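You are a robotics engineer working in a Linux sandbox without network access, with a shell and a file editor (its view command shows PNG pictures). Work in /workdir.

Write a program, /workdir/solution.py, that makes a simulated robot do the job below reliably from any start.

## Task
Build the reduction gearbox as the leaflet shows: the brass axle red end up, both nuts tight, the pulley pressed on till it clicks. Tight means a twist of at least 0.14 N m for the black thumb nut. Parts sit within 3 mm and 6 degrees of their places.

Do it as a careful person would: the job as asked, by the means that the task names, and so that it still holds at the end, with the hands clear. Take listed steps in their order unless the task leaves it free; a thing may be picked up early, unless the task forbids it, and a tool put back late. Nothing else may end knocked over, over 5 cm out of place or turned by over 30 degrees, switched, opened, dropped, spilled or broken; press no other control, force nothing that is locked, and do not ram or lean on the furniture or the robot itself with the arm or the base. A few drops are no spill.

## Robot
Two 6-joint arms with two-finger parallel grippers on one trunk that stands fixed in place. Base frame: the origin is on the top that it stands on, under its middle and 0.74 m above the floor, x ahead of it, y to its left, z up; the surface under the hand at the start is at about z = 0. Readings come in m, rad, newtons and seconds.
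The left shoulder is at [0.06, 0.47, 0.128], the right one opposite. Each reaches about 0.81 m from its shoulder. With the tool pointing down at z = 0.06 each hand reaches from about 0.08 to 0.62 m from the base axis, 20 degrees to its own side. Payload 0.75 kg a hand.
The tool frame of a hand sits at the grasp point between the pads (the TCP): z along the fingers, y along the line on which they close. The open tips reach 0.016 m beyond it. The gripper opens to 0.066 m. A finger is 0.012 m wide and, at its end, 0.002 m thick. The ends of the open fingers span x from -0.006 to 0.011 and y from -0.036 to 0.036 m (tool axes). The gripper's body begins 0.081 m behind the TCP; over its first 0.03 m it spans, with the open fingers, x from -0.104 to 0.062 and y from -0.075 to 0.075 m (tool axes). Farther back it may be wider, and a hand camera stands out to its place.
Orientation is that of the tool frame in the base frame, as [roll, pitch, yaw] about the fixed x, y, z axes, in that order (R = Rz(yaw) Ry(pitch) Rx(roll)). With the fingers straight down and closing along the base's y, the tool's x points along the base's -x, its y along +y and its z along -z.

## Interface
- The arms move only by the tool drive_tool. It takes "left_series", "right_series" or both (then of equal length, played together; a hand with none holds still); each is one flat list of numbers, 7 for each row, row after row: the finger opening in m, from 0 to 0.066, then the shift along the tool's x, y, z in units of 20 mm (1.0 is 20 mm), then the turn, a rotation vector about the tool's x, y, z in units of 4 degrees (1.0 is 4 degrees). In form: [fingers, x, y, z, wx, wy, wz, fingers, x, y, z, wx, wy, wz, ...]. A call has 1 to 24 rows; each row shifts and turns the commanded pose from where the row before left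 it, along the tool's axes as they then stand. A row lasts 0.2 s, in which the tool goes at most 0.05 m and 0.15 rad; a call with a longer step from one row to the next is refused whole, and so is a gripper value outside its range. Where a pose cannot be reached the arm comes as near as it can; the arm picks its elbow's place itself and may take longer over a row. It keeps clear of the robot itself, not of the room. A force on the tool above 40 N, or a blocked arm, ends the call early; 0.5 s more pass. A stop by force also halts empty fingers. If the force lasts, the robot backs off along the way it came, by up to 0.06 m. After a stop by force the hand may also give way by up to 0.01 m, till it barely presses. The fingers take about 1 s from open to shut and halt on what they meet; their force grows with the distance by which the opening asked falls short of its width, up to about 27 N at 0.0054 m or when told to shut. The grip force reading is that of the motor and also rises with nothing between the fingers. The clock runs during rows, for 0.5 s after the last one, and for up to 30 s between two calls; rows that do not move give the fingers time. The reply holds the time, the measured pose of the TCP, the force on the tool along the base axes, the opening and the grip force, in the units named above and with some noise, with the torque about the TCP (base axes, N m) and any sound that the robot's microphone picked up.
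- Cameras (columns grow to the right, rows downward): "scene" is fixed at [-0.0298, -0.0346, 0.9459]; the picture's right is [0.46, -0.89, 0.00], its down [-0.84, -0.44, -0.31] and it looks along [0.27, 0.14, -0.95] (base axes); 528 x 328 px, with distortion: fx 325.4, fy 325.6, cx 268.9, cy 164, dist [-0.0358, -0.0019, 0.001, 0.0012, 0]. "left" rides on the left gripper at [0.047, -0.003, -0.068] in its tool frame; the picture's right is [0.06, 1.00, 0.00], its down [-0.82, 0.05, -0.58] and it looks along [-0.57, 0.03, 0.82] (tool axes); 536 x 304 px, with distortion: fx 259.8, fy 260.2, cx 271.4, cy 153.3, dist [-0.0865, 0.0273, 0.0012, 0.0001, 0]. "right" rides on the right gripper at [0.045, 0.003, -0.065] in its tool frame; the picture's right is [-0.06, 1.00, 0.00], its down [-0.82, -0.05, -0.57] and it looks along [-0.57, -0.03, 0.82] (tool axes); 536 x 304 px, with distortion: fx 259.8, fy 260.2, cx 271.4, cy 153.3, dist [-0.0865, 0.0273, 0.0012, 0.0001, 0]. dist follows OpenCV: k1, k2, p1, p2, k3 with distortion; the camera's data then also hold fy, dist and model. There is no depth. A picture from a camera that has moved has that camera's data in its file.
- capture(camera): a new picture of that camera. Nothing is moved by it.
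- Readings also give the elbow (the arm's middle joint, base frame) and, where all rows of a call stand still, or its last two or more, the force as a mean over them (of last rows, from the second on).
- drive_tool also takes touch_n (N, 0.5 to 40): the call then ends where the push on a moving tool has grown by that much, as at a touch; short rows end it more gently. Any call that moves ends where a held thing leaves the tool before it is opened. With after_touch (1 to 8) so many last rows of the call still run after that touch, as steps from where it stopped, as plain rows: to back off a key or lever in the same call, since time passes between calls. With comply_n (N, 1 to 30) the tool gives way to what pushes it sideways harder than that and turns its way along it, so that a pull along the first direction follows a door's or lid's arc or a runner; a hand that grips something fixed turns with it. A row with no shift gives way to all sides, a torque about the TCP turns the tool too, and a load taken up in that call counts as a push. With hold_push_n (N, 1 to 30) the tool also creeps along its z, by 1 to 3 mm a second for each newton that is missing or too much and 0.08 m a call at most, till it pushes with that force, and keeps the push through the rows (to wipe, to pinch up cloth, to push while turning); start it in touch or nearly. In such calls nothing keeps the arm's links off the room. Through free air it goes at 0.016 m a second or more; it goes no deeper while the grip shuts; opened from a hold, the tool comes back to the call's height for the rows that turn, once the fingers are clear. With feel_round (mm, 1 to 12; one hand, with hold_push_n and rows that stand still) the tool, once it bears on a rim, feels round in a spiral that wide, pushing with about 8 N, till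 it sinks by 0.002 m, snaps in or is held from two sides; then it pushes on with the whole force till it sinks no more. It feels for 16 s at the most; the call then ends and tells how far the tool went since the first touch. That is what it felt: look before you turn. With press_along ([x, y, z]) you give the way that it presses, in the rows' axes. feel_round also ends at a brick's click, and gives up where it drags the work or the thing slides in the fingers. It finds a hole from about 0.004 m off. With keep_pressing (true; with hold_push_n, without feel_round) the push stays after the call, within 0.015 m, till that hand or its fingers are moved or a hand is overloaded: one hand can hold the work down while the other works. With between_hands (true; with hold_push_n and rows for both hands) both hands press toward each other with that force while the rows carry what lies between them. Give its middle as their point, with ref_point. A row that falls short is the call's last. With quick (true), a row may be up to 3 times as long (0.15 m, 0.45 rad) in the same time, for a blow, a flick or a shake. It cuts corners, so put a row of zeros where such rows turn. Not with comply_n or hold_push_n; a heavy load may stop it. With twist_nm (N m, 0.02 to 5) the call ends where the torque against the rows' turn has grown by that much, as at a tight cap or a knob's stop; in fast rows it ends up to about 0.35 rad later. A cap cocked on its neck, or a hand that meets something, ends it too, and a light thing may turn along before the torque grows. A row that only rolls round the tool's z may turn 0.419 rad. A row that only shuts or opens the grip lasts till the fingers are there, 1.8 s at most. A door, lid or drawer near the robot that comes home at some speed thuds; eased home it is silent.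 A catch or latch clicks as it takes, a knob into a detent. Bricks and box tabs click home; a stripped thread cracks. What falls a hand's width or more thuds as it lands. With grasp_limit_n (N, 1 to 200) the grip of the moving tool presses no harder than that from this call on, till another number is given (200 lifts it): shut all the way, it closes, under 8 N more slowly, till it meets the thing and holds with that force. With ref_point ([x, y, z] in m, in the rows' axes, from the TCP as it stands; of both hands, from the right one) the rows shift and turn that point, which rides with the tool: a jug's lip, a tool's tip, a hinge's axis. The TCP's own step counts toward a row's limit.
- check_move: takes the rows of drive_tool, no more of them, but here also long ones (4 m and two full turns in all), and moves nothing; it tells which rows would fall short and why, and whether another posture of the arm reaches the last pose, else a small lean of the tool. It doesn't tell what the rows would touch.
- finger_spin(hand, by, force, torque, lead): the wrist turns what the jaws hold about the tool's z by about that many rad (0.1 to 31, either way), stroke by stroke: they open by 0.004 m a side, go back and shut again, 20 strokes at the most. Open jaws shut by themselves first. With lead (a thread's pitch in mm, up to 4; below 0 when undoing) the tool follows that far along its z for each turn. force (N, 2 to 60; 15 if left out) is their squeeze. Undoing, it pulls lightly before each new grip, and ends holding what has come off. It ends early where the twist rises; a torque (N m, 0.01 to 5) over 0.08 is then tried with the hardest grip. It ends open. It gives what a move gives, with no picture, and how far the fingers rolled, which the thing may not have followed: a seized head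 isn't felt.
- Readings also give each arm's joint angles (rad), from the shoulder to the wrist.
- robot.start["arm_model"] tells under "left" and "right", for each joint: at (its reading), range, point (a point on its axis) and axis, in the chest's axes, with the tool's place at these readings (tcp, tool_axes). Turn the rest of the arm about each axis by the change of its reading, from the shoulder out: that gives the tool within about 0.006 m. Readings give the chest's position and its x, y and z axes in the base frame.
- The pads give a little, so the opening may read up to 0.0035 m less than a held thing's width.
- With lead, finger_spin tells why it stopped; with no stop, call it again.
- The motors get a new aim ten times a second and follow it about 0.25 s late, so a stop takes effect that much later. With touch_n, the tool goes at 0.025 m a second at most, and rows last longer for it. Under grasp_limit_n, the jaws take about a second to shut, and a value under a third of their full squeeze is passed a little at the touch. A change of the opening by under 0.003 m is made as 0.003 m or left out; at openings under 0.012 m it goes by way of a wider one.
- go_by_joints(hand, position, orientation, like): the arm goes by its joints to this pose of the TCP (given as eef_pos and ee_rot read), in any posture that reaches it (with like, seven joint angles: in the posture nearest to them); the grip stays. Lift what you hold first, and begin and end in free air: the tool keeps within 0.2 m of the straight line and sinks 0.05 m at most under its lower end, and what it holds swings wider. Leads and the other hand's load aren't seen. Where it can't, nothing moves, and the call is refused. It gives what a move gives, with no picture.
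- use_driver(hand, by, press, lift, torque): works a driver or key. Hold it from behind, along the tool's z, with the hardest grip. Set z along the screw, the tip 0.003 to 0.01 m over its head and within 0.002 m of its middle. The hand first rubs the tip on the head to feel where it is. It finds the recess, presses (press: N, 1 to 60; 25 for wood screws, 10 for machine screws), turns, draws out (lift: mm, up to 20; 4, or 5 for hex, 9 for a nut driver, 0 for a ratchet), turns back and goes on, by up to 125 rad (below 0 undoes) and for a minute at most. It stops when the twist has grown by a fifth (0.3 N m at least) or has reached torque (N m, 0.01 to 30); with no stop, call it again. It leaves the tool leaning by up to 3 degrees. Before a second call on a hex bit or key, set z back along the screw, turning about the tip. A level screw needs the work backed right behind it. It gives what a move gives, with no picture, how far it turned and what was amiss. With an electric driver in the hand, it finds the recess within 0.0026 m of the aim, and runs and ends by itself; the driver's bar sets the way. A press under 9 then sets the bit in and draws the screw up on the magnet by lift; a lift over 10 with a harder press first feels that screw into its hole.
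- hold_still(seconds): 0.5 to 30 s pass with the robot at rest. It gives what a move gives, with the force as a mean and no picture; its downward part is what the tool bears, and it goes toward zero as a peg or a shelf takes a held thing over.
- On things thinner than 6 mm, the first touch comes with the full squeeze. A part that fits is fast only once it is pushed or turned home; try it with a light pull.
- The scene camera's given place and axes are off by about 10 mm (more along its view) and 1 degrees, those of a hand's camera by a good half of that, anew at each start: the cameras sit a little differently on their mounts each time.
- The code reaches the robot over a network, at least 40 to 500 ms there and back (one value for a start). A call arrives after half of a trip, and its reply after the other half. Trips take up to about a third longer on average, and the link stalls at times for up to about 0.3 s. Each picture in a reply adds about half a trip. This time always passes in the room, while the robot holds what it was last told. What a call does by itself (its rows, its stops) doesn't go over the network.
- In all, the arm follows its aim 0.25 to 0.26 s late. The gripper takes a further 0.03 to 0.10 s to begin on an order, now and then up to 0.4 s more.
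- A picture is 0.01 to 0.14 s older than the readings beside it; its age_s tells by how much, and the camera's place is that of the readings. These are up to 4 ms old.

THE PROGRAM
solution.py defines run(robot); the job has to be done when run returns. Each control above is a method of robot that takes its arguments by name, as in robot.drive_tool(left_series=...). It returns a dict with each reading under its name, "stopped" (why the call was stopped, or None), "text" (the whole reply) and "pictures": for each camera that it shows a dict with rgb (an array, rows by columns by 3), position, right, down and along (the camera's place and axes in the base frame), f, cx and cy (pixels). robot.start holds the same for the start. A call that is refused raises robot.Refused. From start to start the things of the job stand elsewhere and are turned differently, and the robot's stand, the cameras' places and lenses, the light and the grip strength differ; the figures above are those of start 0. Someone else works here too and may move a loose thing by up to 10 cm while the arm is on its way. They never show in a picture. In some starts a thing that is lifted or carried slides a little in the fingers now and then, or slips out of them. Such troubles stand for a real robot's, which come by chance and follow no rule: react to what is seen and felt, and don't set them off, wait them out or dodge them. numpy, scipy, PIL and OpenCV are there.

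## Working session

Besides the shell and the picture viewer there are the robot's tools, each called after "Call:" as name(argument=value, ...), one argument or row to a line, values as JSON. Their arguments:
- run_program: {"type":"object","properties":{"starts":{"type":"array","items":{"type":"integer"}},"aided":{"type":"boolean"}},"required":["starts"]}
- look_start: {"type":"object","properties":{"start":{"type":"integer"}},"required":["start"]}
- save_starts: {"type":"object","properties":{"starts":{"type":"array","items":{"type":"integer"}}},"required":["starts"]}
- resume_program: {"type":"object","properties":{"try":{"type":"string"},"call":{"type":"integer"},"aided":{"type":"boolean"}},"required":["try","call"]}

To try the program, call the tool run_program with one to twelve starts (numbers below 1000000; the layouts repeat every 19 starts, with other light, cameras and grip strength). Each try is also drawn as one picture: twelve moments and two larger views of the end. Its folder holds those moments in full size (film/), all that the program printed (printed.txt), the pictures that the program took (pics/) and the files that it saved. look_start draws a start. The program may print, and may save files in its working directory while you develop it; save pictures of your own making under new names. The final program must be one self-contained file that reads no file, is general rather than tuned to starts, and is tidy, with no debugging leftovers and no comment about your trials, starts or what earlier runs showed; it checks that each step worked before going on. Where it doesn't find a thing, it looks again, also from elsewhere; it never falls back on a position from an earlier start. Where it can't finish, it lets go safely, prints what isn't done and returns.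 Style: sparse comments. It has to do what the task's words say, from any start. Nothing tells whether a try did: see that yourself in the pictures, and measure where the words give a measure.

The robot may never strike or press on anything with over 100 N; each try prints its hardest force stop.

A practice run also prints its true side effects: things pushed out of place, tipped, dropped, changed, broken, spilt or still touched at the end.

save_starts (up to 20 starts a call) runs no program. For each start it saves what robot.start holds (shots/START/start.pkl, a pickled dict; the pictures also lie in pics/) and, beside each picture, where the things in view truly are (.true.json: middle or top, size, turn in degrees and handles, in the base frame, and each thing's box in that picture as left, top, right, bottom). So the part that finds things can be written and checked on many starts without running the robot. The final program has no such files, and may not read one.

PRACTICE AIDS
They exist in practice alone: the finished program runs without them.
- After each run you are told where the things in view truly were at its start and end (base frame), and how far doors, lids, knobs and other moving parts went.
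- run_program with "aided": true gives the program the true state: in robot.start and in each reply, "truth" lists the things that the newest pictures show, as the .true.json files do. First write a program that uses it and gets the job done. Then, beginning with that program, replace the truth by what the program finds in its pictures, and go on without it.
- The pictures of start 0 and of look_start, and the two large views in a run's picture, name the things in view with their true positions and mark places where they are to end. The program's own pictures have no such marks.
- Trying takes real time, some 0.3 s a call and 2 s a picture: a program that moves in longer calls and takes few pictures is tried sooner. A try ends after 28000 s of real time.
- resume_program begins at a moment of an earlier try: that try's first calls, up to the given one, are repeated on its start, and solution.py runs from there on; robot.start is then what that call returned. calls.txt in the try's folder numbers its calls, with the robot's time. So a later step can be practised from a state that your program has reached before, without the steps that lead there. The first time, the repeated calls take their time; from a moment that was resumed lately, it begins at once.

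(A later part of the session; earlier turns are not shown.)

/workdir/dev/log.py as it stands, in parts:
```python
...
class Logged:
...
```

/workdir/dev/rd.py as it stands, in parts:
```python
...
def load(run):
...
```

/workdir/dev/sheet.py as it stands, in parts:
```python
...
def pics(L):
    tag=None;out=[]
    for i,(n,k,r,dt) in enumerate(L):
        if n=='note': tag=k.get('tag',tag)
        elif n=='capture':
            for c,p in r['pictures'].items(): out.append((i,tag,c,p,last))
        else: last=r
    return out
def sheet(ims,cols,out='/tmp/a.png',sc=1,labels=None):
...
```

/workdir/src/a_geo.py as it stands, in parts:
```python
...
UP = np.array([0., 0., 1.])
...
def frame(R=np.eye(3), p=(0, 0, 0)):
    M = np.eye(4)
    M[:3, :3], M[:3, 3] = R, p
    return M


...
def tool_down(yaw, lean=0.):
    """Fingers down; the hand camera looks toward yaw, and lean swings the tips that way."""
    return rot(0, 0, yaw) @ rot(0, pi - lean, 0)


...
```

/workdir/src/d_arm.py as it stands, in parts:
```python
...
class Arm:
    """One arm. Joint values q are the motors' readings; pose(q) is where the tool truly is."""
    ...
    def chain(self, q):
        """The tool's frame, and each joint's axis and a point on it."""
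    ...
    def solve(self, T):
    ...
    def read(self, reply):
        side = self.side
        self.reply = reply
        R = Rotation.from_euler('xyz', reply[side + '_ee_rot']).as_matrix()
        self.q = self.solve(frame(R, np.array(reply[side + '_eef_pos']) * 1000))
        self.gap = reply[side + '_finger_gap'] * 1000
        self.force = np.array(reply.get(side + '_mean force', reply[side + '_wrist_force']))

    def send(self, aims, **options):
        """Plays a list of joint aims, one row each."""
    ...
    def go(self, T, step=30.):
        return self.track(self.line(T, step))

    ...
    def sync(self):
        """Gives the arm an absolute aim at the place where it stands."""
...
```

```bash
cd /workdir; ls; ls dev src runs; cat src/a_geo.py; cat src/d_arm.py
```

```text
dev
pics
runs
shots
solution.py
src
start0
dev:
base0.py
bed0.py
bed1.py
err.py
fing.py
fing2.py
kin0.py
log.py
mont.py
parts0.py
rd.py
sheet.py
stiff.py
v0.py

runs:
002_start0
003_start0
004_start1
005_start1
006_start1

src:
a_geo.py
d_arm.py
"""Builds the reduction gearbox of the leaflet. Lengths are in mm, angles in rad."""
import itertools
from math import acos, asin, atan2, cos, hypot, pi, radians, sin

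import cv2
import numpy as np
from numpy.linalg import norm
from scipy.spatial.transform import Rotation

UP = np.array([0., 0., 1.])


class Trouble(Exception):
    """A step that did not work."""


# ---------------------------------------------------------------- geometry

def rot(*vector):
    return cv2.Rodrigues(np.array(vector, float))[0]


def rotvec(R):
    return Rotation.from_matrix(R).as_rotvec()


def frame(R=np.eye(3), p=(0, 0, 0)):
    M = np.eye(4)
    M[:3, :3], M[:3, 3] = R, p
    return M


def shift(*p):
    return frame(p=p)


def flat(x, y, yaw=0., z=0.):
    return frame(rot(0, 0, yaw), (x, y, z))


def inv(M):
    return frame(M[:3, :3].T, -M[:3, :3].T @ M[:3, 3])


def apply(M, points):
    return np.asarray(points, float) @ M[:3, :3].T + M[:3, 3]


def twist(x):
    return frame(rot(*x[3:]), x[:3])


def untwist(M):
    return np.r_[M[:3, 3], rotvec(M[:3, :3])]


def skew(p):
    return np.array([[0, -p[2], p[1]], [p[2], 0, -p[0]], [-p[1], p[0], 0]])


def adjoint(M):
    A = np.zeros((6, 6))
    A[:3, :3] = A[3:, 3:] = M[:3, :3]
    A[:3, 3:] = skew(M[:3, 3]) @ M[:3, :3]
    return A


def wrap(angle, period=2 * pi):
    return (angle + period / 2) % period - period / 2


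def heading(M):
    return atan2(M[1, 0] - M[0, 1], M[0, 0] + M[1, 1])


def tool_down(yaw, lean=0.):
    """Fingers down; the hand camera looks toward yaw, and lean swings the tips that way."""
    return rot(0, 0, yaw) @ rot(0, pi - lean, 0)


def grid(*axes):
    return np.stack(np.meshgrid(*axes, indexing='ij'), -1).reshape(-1, len(axes)).astype(float)


# ---------------------------------------------------------------- arms

JOINTS = [0, 1, 3, 4, 5, 6]
OPEN = 66.


class Arm:
    """One arm. Joint values q are the motors' readings; pose(q) is where the tool truly is."""

    def __init__(self, robot, side):
        self.robot, self.side = robot, side
        start = robot.start
        model = start['arm_model'][side]
        points = np.array(model['point']) * 1000
        self.shoulder = points[1] + np.array(start['chest position']) * 1000
        upper = points[3] - points[1]
        self.upper, self.fore = norm(upper), norm(points[5] - points[3])
        self.hand = norm(np.array(model['tcp']) * 1000 - points[5])
        self.bend = asin(np.cross(model['axis'][1], UP) @ upper / self.upper) - model['at'][1]
        self.mirror = np.sign(model['axis'][0][2])
        self.signs = np.array([self.mirror, 1, 1, self.mirror, 1, self.mirror])
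        self.low, self.high = np.array(model['range'])[JOINTS].T
        self.errors = np.zeros(len(ERROR_PRIOR))
        self.band = np.array([4., 13., 10., 3.5, 1.5, 6.]) / 1000
        self.sag = np.zeros(6)
        self.grip = OPEN
        self.read(start)
        self.aim = self.q.copy()
        self.told_mount = inv(self.chain(self.q)[0]) @ camera_pose(start['pictures'][side])
        self.finger_mount = self.mount = self.told_mount

    def chain(self, q):
        """The tool's frame, and each joint's axis and a point on it."""
        R1 = rot(0, 0, q[0])
        elbow = self.shoulder + R1 @ [sin(q[1] + self.bend), 0, cos(q[1] + self.bend)] * self.upper
        R3 = R1 @ rot(0, q[1] + q[2] - pi / 2, 0)
        wrist = elbow + R3[:, 0] * self.fore
        R4 = R3 @ rot(q[3], 0, 0)
        R = R4 @ rot(0, q[4] + pi / 2, 0) @ rot(0, 0, q[5])
        axes = np.array([UP, R1[:, 1], R1[:, 1], R3[:, 0], R4[:, 1], R[:, 2]])
        points = np.array([self.shoulder, self.shoulder, elbow, wrist, wrist, wrist])
        return frame(R, wrist + R[:, 2] * self.hand), axes, points

    def solve(self, T):
        d = T[:3, 3] - T[:3, 2] * self.hand - self.shoulder
        span = min(norm(d), self.upper + self.fore - 0.01)
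        inner = acos((self.upper ** 2 + span ** 2 - self.fore ** 2) / (2 * self.upper * span))
        outer = acos((span ** 2 - self.upper ** 2 - self.fore ** 2) / (2 * self.upper * self.fore))
        q = [atan2(d[1], d[0]), atan2(hypot(d[0], d[1]), d[2]) - inner - self.bend, outer + self.bend]
        W = (rot(0, 0, q[0]) @ rot(0, q[1] + q[2] - pi / 2, 0)).T @ T[:3, :3] @ rot(0, -pi / 2, 0)
        return np.array(q + [atan2(W[1, 0], -W[2, 0]), acos(np.clip(W[0, 0], -1, 1)), atan2(W[0, 1], W[0, 2])])

    def jacobian(self, q, point=None):
        T, axes, points = self.chain(q)
        point = T[:3, 3] if point is None else point
        return np.vstack([np.cross(axes, point - points).T, axes.T])

    def error_terms(self, q):
        """How zero offsets, give under the arm's weight and play turn each joint."""
        T, axes, points = self.chain(q)
        lever = np.cross(apply(T, HAND_MASS) - points, -UP)
        load = (lever * axes).sum(1) / 100
        return np.hstack([np.eye(6), np.diag(load - [0, 4.5, 2.8, 0, 0, 0])[:, 1:5],
                          np.diag(np.tanh(load * 15))[:, 3:5]])

    def links(self, q):
        return q + self.error_terms(q) @ self.errors

    def pose(self, q=None):
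        return self.chain(self.links(self.q if q is None else q))[0]

    def joints(self, T):
        q = self.solve(T)
        return q - self.error_terms(q - self.errors[:6]) @ self.errors

    def read(self, reply):
        side = self.side
        self.reply = reply
        R = Rotation.from_euler('xyz', reply[side + '_ee_rot']).as_matrix()
        self.q = self.solve(frame(R, np.array(reply[side + '_eef_pos']) * 1000))
        self.gap = reply[side + '_finger_gap'] * 1000
        self.force = np.array(reply.get(side + '_mean force', reply[side + '_wrist_force']))

    def send(self, aims, **options):
        """Plays a list of joint aims, one row each."""
        for first in range(0, len(aims), 24):
            series, last = [], self.chain(self.aim)[0]
            for aim in aims[first:first + 24]:
                T = self.chain(aim)[0]
                step = untwist(inv(last) @ T)
                series += [self.grip / 1000, *(step[:3] / 20), *(step[3:] / radians(4))]
                last, self.aim = T, aim
            self.read(self.robot.drive_tool(**{self.side + '_series': [float(v) for v in series]}, **options))

    def track(self, path, centre=True):
        """Moves along a joint path; each aim leads by the joint's friction."""
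        start, aims, last = self.q, [], self.q
        way = np.zeros(6)
        for q in path:
            way = np.where(abs(q - last) > 0.0005, np.sign(q - last), way)
            aims.append(q - self.sag + way * self.band)
            last = q
        edge = aims[-1]
        aims += [edge] + [last - self.sag] * centre
        self.send(self.spaced(aims))
        moved = (way != 0) & ((self.q - start) * way > 0.001)
        miss = self.q - last
        self.sag += np.where(way != 0, np.where(moved, 0.5, 0.7) * miss, 0)
        return miss

    def spaced(self, aims):
        out, last = [], self.aim
        for aim in aims:
            step = untwist(inv(self.chain(last)[0]) @ self.chain(aim)[0])
            n = int(max(norm(step[:3]) / 42, norm(step[3:]) / 0.135, abs(aim - last).max() / 0.2)) + 1
            out += [last + (aim - last) * (i + 1) / n for i in range(n)]
            last = aim
        return out

    def line(self, T, step=30.):
        """Joint path on which the wrist goes straight and the tool turns evenly."""
        q0, q1 = self.q, self.joints(T)
        A, B = self.chain(q0)[0], self.chain(q1)[0]
        spin = q1[5] - q0[5]
        n = int(max(norm(B[:3, 3] - A[:3, 3]) / step, abs(q1 - q0).max() / 0.13)) + 1
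        path = []
        for t in np.arange(1, n + 1) / n:
            z = A[:3, 2] * (1 - t) + B[:3, 2] * t
            z /= norm(z)
            y = np.cross(z, [1, 0, 0])
            y /= norm(y)
            q = self.solve(frame(np.c_[np.cross(y, z), y, z], A[:3, 3] * (1 - t) + B[:3, 3] * t))
            path.append(np.r_[q[:5], q0[5] + spin * t])
        return path

    def go(self, T, step=30.):
        return self.track(self.line(T, step))

    def fingers(self, gap, **options):
        self.grip = gap
        self.send([self.aim], **options)

    def sync(self):
        """Gives the arm an absolute aim at the place where it stands."""
        self.aim = self.q.copy()
        T = self.chain(self.aim)[0]
        self.read(self.robot.go_by_joints(
            hand=self.side, position=(T[:3, 3] / 1000).tolist(),
            orientation=Rotation.from_matrix(T[:3, :3]).as_euler('xyz').tolist(),
            like=np.insert(self.aim * self.signs, 2, 0).tolist()))


HAND_MASS = np.array([-10., 0., -110.])
ERROR_PRIOR = np.radians([0.7, 0.7, 0.7, 2.5, 2.5, 3., .1, .1, .5, .5, .2, .2])


def camera_pose(picture):
    U, _, V = np.linalg.svd(np.array([picture['right'], picture['down'], picture['along']]).T)
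    return frame(U @ V, np.array(picture['position']) * 1000)
```

```bash
cd /workdir; cat dev/log.py dev/rd.py dev/sheet.py dev/v0.py dev/bed0.py dev/fing2.py; cat dev/parts0.py
```

```text
import pickle as _pk, time as _tm, cv2 as _cv
class Logged:
    def __init__(self, robot):
        self._r=robot; self.start=robot.start; self.Refused=robot.Refused
        self._f=open('log.pkl','wb'); self.n=0
        self._put('start',{},robot.start,0)
    def _put(self,name,k,r,dt):
        q=dict(r)
        if q.get('pictures'):
            q['pictures']={c:dict(p,rgb=None,png=_cv.imencode('.png',p['rgb'])[1].tobytes()) for c,p in q['pictures'].items()}
        _pk.dump((name,k,q,dt),self._f); self._f.flush()
    def note(self,**k):
        _pk.dump(('note',k,{},0),self._f); self._f.flush()
    def __getattr__(self,name):
        def call(**k):
            t=_tm.time(); r=getattr(self._r,name)(**k); self.n+=1
            self._put(name,k,r,_tm.time()-t); return r
        return call
import pickle,cv2,numpy as np,glob
def load(run):
    f=glob.glob(f'/workdir/runs/{run}*/**/log.pkl',recursive=True)[0] if not str(run).endswith('.pkl') else run
    out=[]
    with open(f,'rb') as h:
        while True:
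            try: e=pickle.load(h)
            except Exception: break
            for p in (e[2].get('pictures') or {}).values():
                if p.get('rgb') is None: p['rgb']=cv2.imdecode(np.frombuffer(p['png'],np.uint8),1)
            out.append(e)
    return out
import sys; sys.path.insert(0,'/workdir/dev')
from rd import *
def pics(L):
    tag=None;out=[]
    for i,(n,k,r,dt) in enumerate(L):
        if n=='note': tag=k.get('tag',tag)
        elif n=='capture':
            for c,p in r['pictures'].items(): out.append((i,tag,c,p,last))
        else: last=r
    return out
def sheet(ims,cols,out='/tmp/a.png',sc=1,labels=None):
    o=[]
    for j,im in enumerate(ims):
        im=np.ascontiguousarray(im[:,:,::-1])
        if sc!=1: im=cv2.resize(im,None,fx=sc,fy=sc,interpolation=cv2.INTER_CUBIC if sc>1 else cv2.INTER_AREA)
        if labels: cv2.putText(im,str(labels[j]),(3,12),0,0.45,(255,0,255),1)
        o.append(im)
    H=max(i.shape[0] for i in o);W=max(i.shape[1] for i in o)
    o=[cv2.copyMakeBorder(i,0,H-i.shape[0],0,W-i.shape[1],0) for i in o]
    while len(o)%cols:o.append(o[0]*0)
    cv2.imwrite(out,np.vstack([np.hstack(o[i:i+cols]) for i in range(0,len(o),cols)]))
import numpy as np, cv2
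from scipy.spatial.transform import Rotation as Rot
def rv(v): return cv2.Rodrigues(np.asarray(v,float))[0]
def lg(R): return Rot.from_matrix(R).as_rotvec()
def T(R=np.eye(3),p=(0,0,0)):
    M=np.eye(4);M[:3,:3]=R;M[:3,3]=p;return M
def inv(M): return T(M[:3,:3].T,-M[:3,:3].T@M[:3,3])
def ap(M,P): return np.asarray(P)@M[:3,:3].T+M[:3,3]
def tw(x): return T(rv(x[3:]),x[:3])
def Tz(x,y,yaw,z=0): return T(rv([0,0,yaw]),[x,y,z])
class View:
    def __init__(s,p):
        s.rgb=p['rgb']; s.f=np.array([p['f'],p['fy']]); s.c=np.array([p['cx'],p['cy']]); s.k=np.array(p['dist'],float)
        U,_,V=np.linalg.svd(np.array([p['right'],p['down'],p['along']]).T)
        s.pose=T(U@V,np.array(p['position'])*1000)
        s.img=cv2.GaussianBlur(s.rgb.astype(np.float32)/255,(0,0),0.6)
        s.h,s.w=s.rgb.shape[:2]
    def project(s,P):
        z=np.maximum(P[...,2],1e-3);x=P[...,0]/z;y=P[...,1]/z
        r2=np.minimum(x*x+y*y,3);k=s.k;g=1+r2*(k[0]+r2*(k[1]+r2*k[4]))
        return np.stack([x*g+2*k[2]*x*y+k[3]*(r2+2*x*x),y*g+k[2]*(r2+2*y*y)+2*k[3]*x*y],-1)*s.f+s.c
    def ray(s,uv):
        uv=np.asarray(uv,float);d=np.concatenate([(uv-s.c)/s.f,np.ones(uv.shape[:-1]+(1,))],-1)
        for _ in range(8): d[...,:2]-=(s.project(d)-uv)/s.f
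        return d
    def sample(s,uv):
        return cv2.remap(s.img,uv[...,0].astype(np.float32),uv[...,1].astype(np.float32),cv2.INTER_LINEAR,borderMode=cv2.BORDER_REPLICATE)
def circle(x,y,z,r,n):
    a=(np.arange(n)+.5)*2*np.pi/n;c,s=np.cos(a),np.sin(a)
    return np.stack([x+r*c,y+r*s,z+0*a],1),np.stack([-s,c,0*a],1)
def line(a,b,n):
    a,b=np.array(a,float),np.array(b,float);t=((np.arange(n)+.5)/n)[:,None]
    return a+t*(b-a),np.tile((b-a)/np.linalg.norm(b-a),(n,1))
def flanks(x,y,r,z0,z1,eye,n):
    d=eye[:2]-[x,y];L=max(np.linalg.norm(d),r*1.01);a=np.arctan2(d[1],d[0]);b=np.arccos(r/L)
    o=[line([x+r*np.cos(a+s*b),y+r*np.sin(a+s*b),z0],[x+r*np.cos(a+s*b),y+r*np.sin(a+s*b),z1],n) for s in(-1,1)]
    return np.vstack([o[0][0],o[1][0]]),np.vstack([o[0][1],o[1][1]])
def hidden(P,eye,cyls,boxes,m=0.3):
    D=eye-P;out=np.zeros(len(P),bool);D=np.where(np.abs(D)<1e-9,1e-9,D)
    for x,y,r,z0,z1 in cyls:
        o=P[:,:2]-[x,y];a=(D[:,:2]**2).sum(1);b=(o*D[:,:2]).sum(1);q=b*b-a*((o*o).sum(1)-(r-m)**2)
        s=np.sqrt(np.maximum(q,0));ta,tb=(z0+m-P[:,2])/D[:,2],(z1-m-P[:,2])/D[:,2]
        out|=(q>0)&(np.maximum(np.maximum((-b-s)/a,np.minimum(ta,tb)),0)<np.minimum(np.minimum((-b+s)/a,np.maximum(ta,tb)),1))
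    for lo,hi in boxes:
        ta,tb=(np.array(lo)+m-P)/D,(np.array(hi)-m-P)/D
        out|=np.maximum(np.minimum(ta,tb).max(1),0)<np.minimum(np.maximum(ta,tb).min(1),1)
    return out
def find_edges(v,M,P,Tn,L):
    uv=v.project(ap(M,P));t=v.project(ap(M,P+0.1*Tn))-uv;t/=np.linalg.norm(t,axis=1)[:,None]+1e-9
    n=np.stack([-t[:,1],t[:,0]],1);s=np.arange(-L-1,L+1.01,0.5)
    g=uv[:,None]+s[None,:,None]*n[:,None]
    I=(v.sample(g)+v.sample(g+t[:,None])+v.sample(g-t[:,None]))/3
    G=np.linalg.norm(I[:,2:]-I[:,:-2],axis=2);s=s[1:-1]
    pk=(G[:,1:-1]>=G[:,2:])&(G[:,1:-1]>G[:,:-2])
    sc=np.where(pk,np.sqrt(G[:,1:-1])*np.exp(-0.5*(s[1:-1]/L)**2),0);j=sc.argmax(1)+1;i=np.arange(len(P))
    a,b,c=G[i,j-1],G[i,j],G[i,j+1]
    d=s[j]+0.25*(a-c)/np.minimum(a-2*b+c,-1e-9)
    w=np.where(sc.max(1)>0,np.clip((b/np.sqrt(I[i,j].mean(1)+0.05)-0.016)/0.06,0,1),0)
    w*=(uv[:,0]>2)&(uv[:,0]<v.w-3)&(uv[:,1]>2)&(uv[:,1]<v.h-3)&(ap(M,P)[:,2]>15)
    return uv+np.where(w>0,d,0)[:,None]*n,n,w
def draw(v,uv,col=(255,0,255),im=None,sc=3):
    if im is None: im=cv2.resize(v.rgb,None,fx=sc,fy=sc,interpolation=cv2.INTER_CUBIC)
    for u in uv:
        if abs(u).max()<2000: cv2.circle(im,(int((u[0]+.5)*sc),int((u[1]+.5)*sc)),1,col,-1)
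    return im
import sys; sys.path.insert(0,'/workdir/dev')
from sheet import *; from v0 import *
np.set_printoptions(suppress=True,linewidth=200,precision=2)
G0=dict(L=98,W=32,H=22,pm=-45,pr=12.5,b1=-17.5,b2=12.5,b3=45,br=7,bh=32,hr=3.5,rr=11,p1=-84,p2=84,postr=6,posth=66,sr=3,sh=81)
def bed_edges(g,eye):
    L,W,H=g['L'],g['W'],g['H'];E=[]
    for s in(-1,1):
        E+=[line([-L+5,s*W,H],[L-5,s*W,H],40),line([s*L,-W+5,H],[s*L,W-5,H],12)]
        E+=[line([-L+5,s*W,0],[L-5,s*W,0],20),line([s*L,-W+5,0],[s*L,W-5,0],6)]
    E+=[circle(g['pm'],0,H,g['pr'],30),circle(g['b3'],0,H,g['rr'],30)]
    cy=[]
    for b in('b1','b2','b3'):
        E+=[circle(g[b],0,g['bh'],g['br'],24),circle(g[b],0,g['bh'],g['hr'],14),circle(g[b],0,H,g['br'],24),flanks(g[b],0,g['br'],H+1,g['bh']-1,eye,3)]
        cy.append((g[b],0,g['br'],H-1,g['bh']))
    for p in('p1','p2'):
        E+=[flanks(g[p],0,g['postr'],H+2,g['posth']-2,eye,12),circle(g[p],0,g['posth'],g['postr'],20),flanks(g[p],0,g['sr'],g['posth']+2,g['sh']-3,eye,5)]
        cy+=[(g[p],0,g['postr'],H-1,g['posth']),(g[p],0,g['sr'],H,g['sh'])]
    P=np.vstack([e[0] for e in E]);Tn=np.vstack([e[1] for e in E])
    return P,Tn,~hidden(P,eye,cy,[([-L,-W,-1],[L,W,H])])
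def fmask(v):
    m=np.zeros((v.h,v.w),np.uint8)
    d=(v.rgb.max(2)<75)&(np.ptp(v.rgb.astype(int),axis=2)<16)
    cv2.fillPoly(m,[np.array([[0,115],[195,75],[202,120],[135,304],[0,304]]),np.array([[536,105],[362,75],[355,120],[425,304],[536,304]])],1)
    return m
def fit(v,M,g,Ls=(14,10,7,5,3,2,2)):
    m=fmask(v)
    for L in Ls:
        P,Tn,vis=bed_edges(g,inv(M)[:3,3])
        uv=v.project(ap(M,P));ii=np.clip(uv.round().astype(int),0,[v.w-1,v.h-1]);vis&=m[ii[:,1],ii[:,0]]==0
        e,n,w=find_edges(v,M,P,Tn,L);w=w*vis
        for it in range(4):
            r=((v.project(ap(M,P))-e)*n).sum(1)
            Jm=np.stack([((v.project(ap(M@tw(d*1e-4),P))-e)*n).sum(1)-r for d in np.eye(6)],1)/1e-4
            ww=w/(1+(r/(L*0.3))**2)
            M=M@tw(-np.linalg.solve(Jm.T@(Jm*ww[:,None])+np.diag([.01]*3+[100]*3),Jm.T@(ww*r)))
    return M,e,n,w,r
if __name__=='__main__':
    L=load('005'); Q=[p for p in pics(L) if p[1]=='bed']
    B=Tz(311,-11,np.radians(-91))
    ims=[]
    for q in [Q[i] for i in (17,21,5,40)]:
        v=View(q[3]);M=inv(v.pose)@B
        P,Tn,vis=bed_edges(G0,inv(M)[:3,3]);im=draw(v,v.project(ap(M,P[vis])),(0,255,255),sc=1.5)
        ims.append(im)
    sheet(ims,2)
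from bed0 import *; from kin0 import Kin,pose,joints
import pickle
from scipy.optimize import least_squares
L=load('005'); Q=[p for p in pics(L) if p[1]=='fing']
mount={'left':np.r_[-1.86,-3.27,-1.32,np.radians([-0.75,-0.41,0.08])],'right':np.r_[-5.91,-1.42,-2.34,np.radians([-0.72,0.54,0.14])]}
D=[]
for q in Q:
    p,R=pose(q[4],q[2]);v=View(q[3]);D.append((v,inv(T(R,p*1000))@v.pose,q[4][q[2]+'_finger_gap']*1000,q[2]))
for h in mount:
    X0=np.mean([d[1] for d in D if d[3]==h],0);U,_,V=np.linalg.svd(X0[:3,:3]);X0[:3,:3]=U@V
    D=[(v,X0 if hh==h else X,g,hh) for v,X,g,hh in D]
def tri(d,z):
    def res(x):
        o=[]
        for i,ls in d.items():
            v,X,g,h=D[i];C=tw(mount[h])@X
            for s,uv in ls:
                ray=v.ray(np.array(uv)/1.5);a=ap(inv(C),[x[0],s*(g/2+x[1]),z]);b=ap(inv(C),[N0[0],s*(g/2+N0[1]),N0[2]])
                n=np.cross(a,b);o.append(n@ray/np.linalg.norm(n)*260)
        return o
    r=least_squares(res,[0,5]);print(r.x,r.fun);return r.x
N0=[8,.2,17.3];A=tri({7:[(-1,(40,227)),(1,(740,159))],10:[(-1,(965-804,210)),(1,(1470-804,182))],11:[(-1,(200,663-456))],13:[(-1,(1060-804,659-456)),(1,(1380-804,640-456))]},-20)
N0=[-1,.15,15.8];Cc=tri({7:[(-1,(193,450)),(1,(668,450))],10:[(-1,(1127-804,450)),(1,(1338-804,450))],11:[(-1,(350,450)),(1,(511,450))],13:[(-1,(1195-804,450)),(1,(1272-804,450))]},-20)
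def edges(x,g):
    E=[]
    for s in(-1,1):
        f=lambda p:np.array([p[0],s*(g/2+p[1]),p[2]])
        N,F,A,C=f(x[0:3]),f(x[3:6]),f([x[6],x[7],-20]),f([x[8],x[9],-20])
        E+=[line(N+(A-N)*.04,N+(A-N)*.75,25),line(F+(C-F)*.04,F+(C-F)*.9,25),line(N+(F-N)*.15,N+(F-N)*.85,8)]
    return np.vstack([e[0] for e in E]),np.vstack([e[1] for e in E])
x=np.r_[8,.2,17.3,-1,.15,15.8,A,Cc,np.zeros(12)]
def cam(x,d): return inv(tw(x[10:16] if d[3]=='left' else x[16:22])@tw(mount[d[3]])@d[1])
use=[d for d in D if d[2]>5]
for Lr in (8,5,3,2,2):
    ob=[find_edges(d[0],cam(x,d),*edges(x,d[2]),Lr) for d in use]
    def res(x):
        return np.concatenate([((d[0].project(ap(cam(x,d),edges(x,d[2])[0]))-e)*n).sum(1)*w for d,(e,n,w) in zip(use,ob)]+[x[10:]*np.tile([1,1,1,200,200,200],2)])
    r=least_squares(res,x,loss='cauchy',f_scale=0.25*Lr,max_nfev=10);x=r.x
print(x[:10],x[10:13],np.degrees(x[13:16]),x[16:19],np.degrees(x[19:]),np.median(abs(r.fun)))
# mounts over all starts
out=[]
for s in range(19):
    st=pickle.load(open(f'../shots/{s}/start.pkl','rb'))
    for h in('left','right'):
        v=View(st['pictures'][h]);p,R=pose(st,h);X=inv(T(R,p*1000))@v.pose;P,Tn=edges(x,66)
        dark=cv2.GaussianBlur(v.img.mean(2),(0,0),1);best=(-9,)
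        for dx in np.arange(-9,10,1.):
          for dy in np.arange(-9,10,1.):
            for dz in np.arange(-9,10,1.5):
                M=inv(T(p=[dx,dy,dz])@X);uv=v.project(ap(M,P));t=v.project(ap(M,P+Tn*.1))-uv;n=np.stack([-t[:,1],t[:,0]],1);n/=np.linalg.norm(n,axis=1)[:,None]
                g=v.sample(np.stack([uv+2*n,uv-2*n])).mean(2);sc=np.minimum(abs(g[0]-g[1]),0.25).mean()
                if sc>best[0]:best=(sc,[dx,dy,dz])
        y=np.r_[best[1],0,0,0]
        for Lr in(4,2,2):
            e,n,w=find_edges(v,inv(tw(y)@X),P,Tn,Lr)
            r=least_squares(lambda y:np.r_[((v.project(ap(inv(tw(y)@X),P))-e)*n).sum(1)*w,y[3:]*30],y,loss='cauchy',f_scale=.4);y=r.x
        c=(tw(y)@X)[:3,3];out.append(np.r_[c-X[:3,3],np.degrees(y[3:]),np.median(abs(r.fun)),X[:3,3]])
out=np.array(out);print(out[:6]);print(out.mean(0),out.std(0),abs(out).max(0),sep='\n')
ims=[]
for i in (0,3,8,11):
    d=D[i];ims.append(draw(d[0],d[0].project(ap(cam(x,d),edges(x,d[2])[0])),(255,255,0),sc=1.5))
sheet(ims,2)
from bed0 import *; from kin0 import Kin,pose,joints
from scipy.optimize import least_squares
L=load('005'); P={p[0]:p for p in pics(L)}
K=Kin(L[0][2],'left');dq=np.radians([-0.54,-0.17,0.16,0.52,1.03,-2.02]);mt=np.r_[-1.86,-3.27,-1.32,np.radians([-0.75,-0.41,0.08])]
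X0=inv(T(pose(L[0][2],'left')[1],pose(L[0][2],'left')[0]*1000))@View(L[0][2]['pictures']['left']).pose
def cam(i):
    v=View(P[i][3]);Tt=v.pose@inv(X0);q=K.ik(Tt[:3,3]/1000,Tt[:3,:3],joints(P[i][4],'left'));p,R=K.fk(q+dq)
    return v,T(R,p*1000)@tw(mt)@X0
def teeth(n,z,ph,ra,rf,wa=0.13,wf=0.3):
    a=(np.arange(n))*2*np.pi/n+ph;pit=2*np.pi/n;P=[];Tn=[]
    f=lambda r,b:np.stack([r*np.cos(a+b*pit),r*np.sin(a+b*pit),z+0*a],1)
    for s in(-1,1):
        A,B=f(ra,s*wa),f(rf,s*wf);P+=[A*.4+B*.6,A*.7+B*.3];t=(A-B)/np.linalg.norm(A-B,axis=1)[:,None];Tn+=[t,t]
    P+=[f(ra,0),f(rf,.5)];Tn+=[f(1,n/4)*[1,1,0],f(1,n/4+.5)*[1,1,0]]
    return np.vstack(P),np.vstack(Tn)
if __name__=='__main__':
  for name,i,c,rs in(('Y',83,(389,237),[(6,25),(16,7.5)]),('W',113,(189,97),[(6,22.5),(16,7.5)]),('G',133,(140,285),[(6,27.5)]),('M',123,(131,37),[(36,8.5)])):
    v,C=cam(i)
    for z,r in rs:
        best=(0,)
        for dx in np.arange(-4,4.1,.5):
          for dy in np.arange(-4,4.1,.5):
            for r2 in(r-1,r,r+1):
                p=v.sample(v.project(ap(inv(C),circle(c[0]+dx,c[1]+dy,z,r2,256)[0]))[None])[0]
                F=np.abs(np.fft.rfft(p,axis=0)).sum(1);n=F[9:60].argmax()+9
                if F[n]>best[0]:best=(F[n].round(1),n,dx,dy,r2)
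        print(name,z,best)
```

View /workdir/start0/pics/000_scene.png

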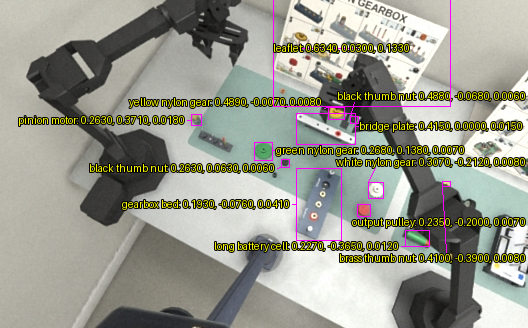

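```bash
cd /workdir/dev; python -c "
from sheet import *
L=load('005'); P={p[0]:p for p in pics(L)}
ids=[73,83,93,103,113,123,133,145,154,250]
sheet([P[i][3]['rgb'] for i in ids],3,'/tmp/a.png',1,ids)
"; cat ../shots/1/pics/000_scene.true.json | head -c 3500; ls ../shots/1 ../shots/1/pics
```

```text
{"time_s": 0.0, "things": [{"name": "gearbox bed", "centre": [0.311, -0.011, 0.041], "size": [0.196, 0.064, 0.081], "yaw": -91.0, "tilt": 0, "foot_top_z": [0.0, 0.081], "box": [305, 157, 387, 210]}, {"name": "pinion motor", "centre": [0.131, 0.037, 0.018], "size": [0.024, 0.024, 0.036], "yaw": 87.0, "tilt": 0, "foot_top_z": [0.0, 0.036], "box": [297, 234, 308, 246]}, {"name": "short steel axle", "centre": [0.23, 0.373, 0.031], "size": [0.006, 0.006, 0.054], "yaw": -90.0, "tilt": 0, "foot_top_z": [0.004, 0.058], "box": [193, 146, 198, 155]}, {"name": "long output axle", "centre": [0.23, 0.297, 0.037], "size": [0.006, 0.006, 0.066], "yaw": -90.0, "tilt": 0, "foot_top_z": [0.004, 0.07], "box": [219, 155, 224, 166]}, {"name": "short collar", "centre": [0.417, 0.178, 0.005], "size": [0.013, 0.013, 0.009], "yaw": 9.0, "tilt": 0, "foot_top_z": [0.0, 0.009], "box": [290, 122, 295, 128]}, {"name": "long collar", "centre": [0.224, 0.004, 0.009], "size": [0.013, 0.013, 0.018], "yaw": 37.0, "tilt": 0, "foot_top_z": [0.0, 0.018], "box": [325, 208, 332, 215]}, {"name": "white nylon gear", "centre": [0.189, 0.097, 0.008], "size": [0.042, 0.042, 0.016], "yaw": 74.0, "tilt": 0, "foot_top_z": [0.0, 0.016], "box": [279, 201, 297, 219]}, {"name": "yellow nylon gear", "centre": [0.389, 0.237, 0.008], "size": [0.047, 0.047, 0.016], "yaw": 102.0, "tilt": 0, "foot_top_z": [0.0, 0.016], "box": [260, 117, 278, 134]}, {"name": "green nylon gear", "centre": [0.14, 0.285, 0.007], "size": [0.052, 0.052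, 0.014], "yaw": 29.0, "tilt": 0, "foot_top_z": [0.0, 0.014], "box": [200, 188, 222, 209]}, {"name": "bridge plate", "centre": [0.415, 0.05, 0.015], "size": [0.192, 0.024, 0.006], "yaw": -90.0, "tilt": 0, "foot_top_z": [0.012, 0.018], "box": [303, 124, 372, 157]}, {"name": "black thumb nut", "centre": [0.323, 0.2, 0.006], "size": [0.022, 0.022, 0.012], "yaw": 33.0, "tilt": 0, "foot_top_z": [0.0, 0.012], "box": [267, 145, 276, 154]}, {"name": "black thumb nut", "centre": [0.246, -0.047, 0.006], "size": [0.022, 0.022, 0.012], "yaw": 142.0, "tilt": 0, "foot_top_z": [0.0, 0.012], "box": [346, 207, 355, 217]}, {"name": "output pulley", "centre": [0.247, 0.21, 0.007], "size": [0.034, 0.034, 0.014], "yaw": -18.0, "tilt": 0, "foot_top_z": [0.0, 0.015], "box": [249, 166, 263, 180]}, {"name": "tall spacer", "centre": [0.345, -0.285, 0.014], "size": [0.014, 0.014, 0.028], "yaw": -90.0, "tilt": 0, "foot_top_z": [0.0, 0.028]}, {"name": "leaflet", "centre": [0.61, 0.07, 0.133], "size": [0.42, 0.193, 0.265], "yaw": -92.0, "tilt": 0, "foot_top_z": [0.0, 0.265], "box": [272, -7, 473, 125]}, {"name": "long battery cell", "centre": [0.273, -0.315, 0.012], "size": [0.065, 0.018, 0.018], "yaw": -90.0, "tilt": 0, "foot_top_z": [0.003, 0.021], "box": [446, 236, 460, 248]}]}../shots/1:
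pics
start.pkl

../shots/1/pics:
000_left.json
000_left.png
000_left.true.json
000_right.json
000_right.png
000_right.true.json
000_scene.json
000_scene.png
000_scene.true.json
```

View /tmp/a.png

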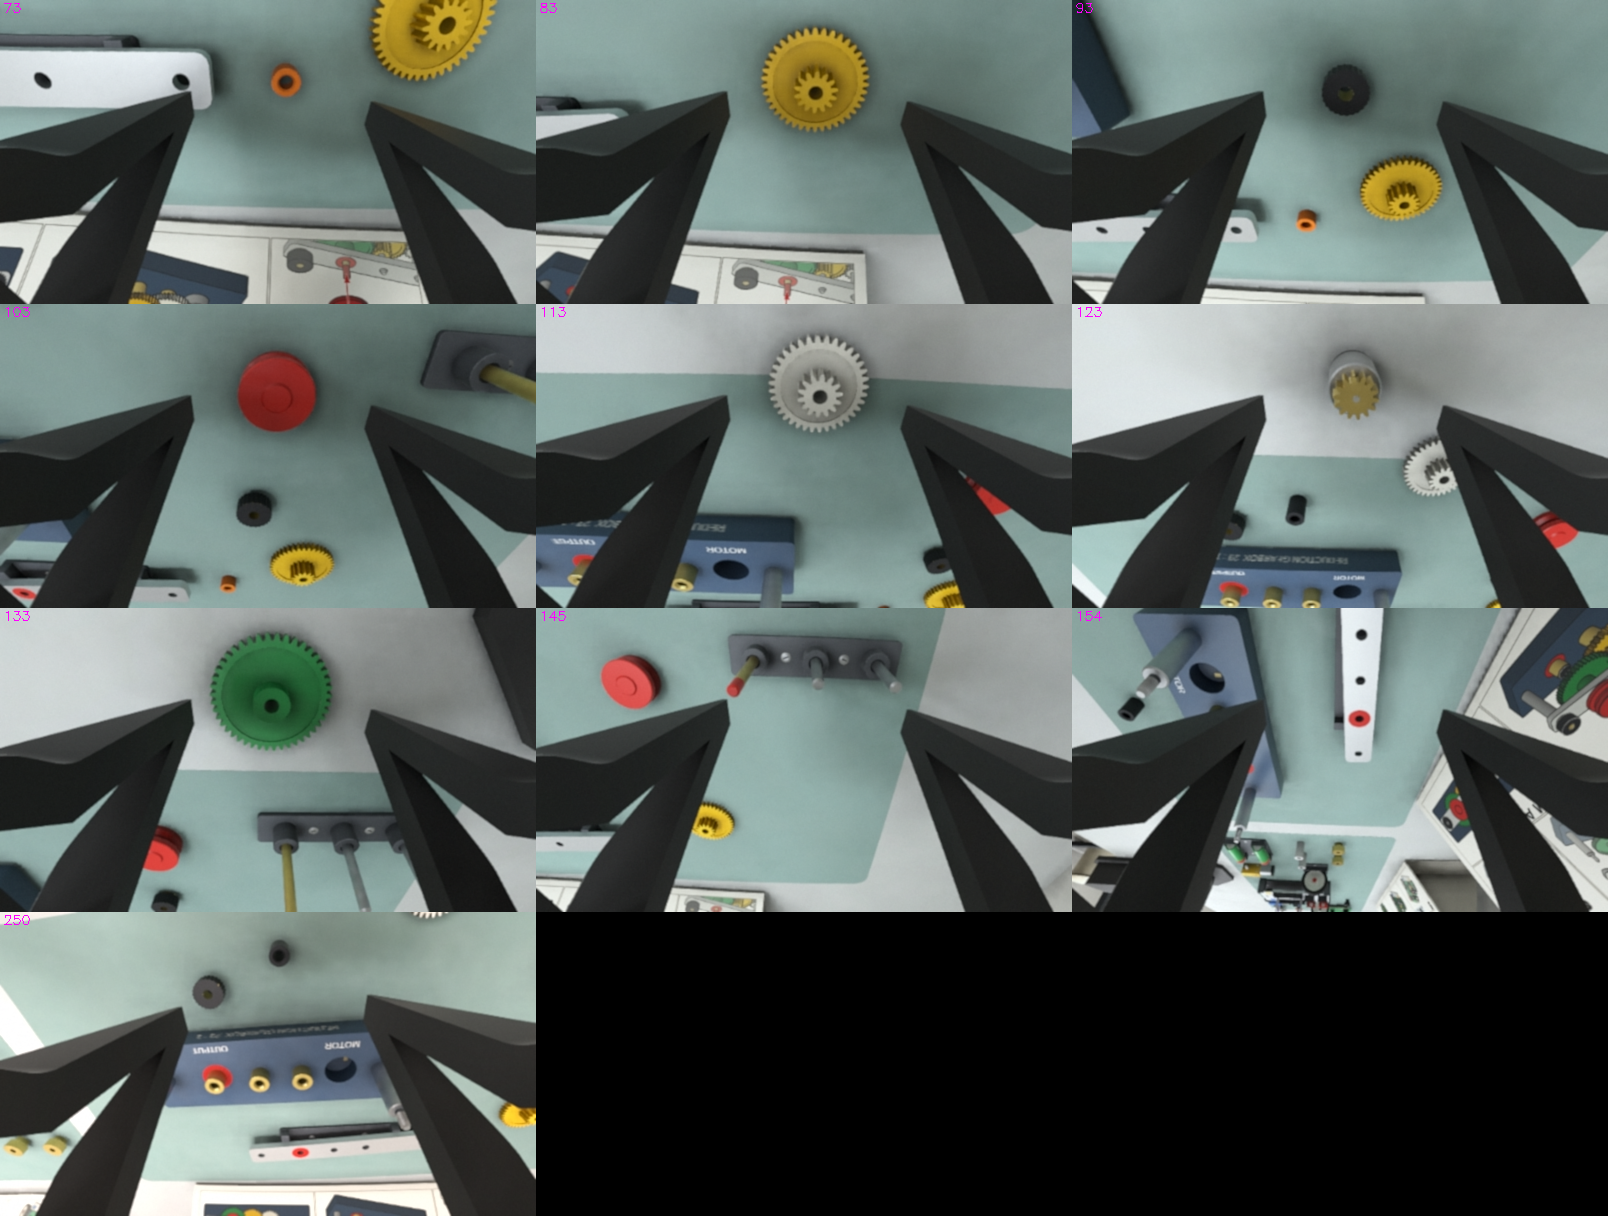

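```bash
cd /workdir; cat > dev/t_stair.py <<'EOF'
def run(robot):
    robot=Logged(robot)
    np.set_printoptions(suppress=True,linewidth=200,precision=1)
    a=Arm(robot,'left'); a.sync()
    for (x,y,yaw) in((330,150,-0.8),(250,-10,-1.2)):
        a.sag[:]=0
        a.go(frame(tool_down(yaw),(x,y,150)))
        a.sag[:]=0
        for step,n,rows in((2.,12,1),(0.5,12,1),(2.,8,3),(-2.,12,1)):
            print('step',step,rows)
            for i in range(n):
                T=a.chain(a.aim)[0]; d=T[:3,3]-a.shoulder; t=np.cross(UP,d);t/=norm(t)
                T[:3,3]+=-step*UP+t*step*0.2
                q=a.solve(T);q0=a.q;a0=a.aim
                a.send([a0+(q-a0)*(k+1)/rows for k in range(rows)])
                print((a.q-a.aim)*1000,(a.q-q0)*1000,a.force)
        for k in range(3):
            a.read(robot.hold_still(seconds=2)); print('hold',(a.q-a.aim)*1000)
        for j in(0,4):
            print('joint',j)
            for s in[1]*14+[-1]*14:
                q=a.aim.copy();q[j]+=s*0.001;a.send([q]);print((a.q-a.aim)*1000)
        break
EOF
cat src/a_geo.py src/d_arm.py dev/log.py dev/t_stair.py > solution.py
```

```text
(no output)
```

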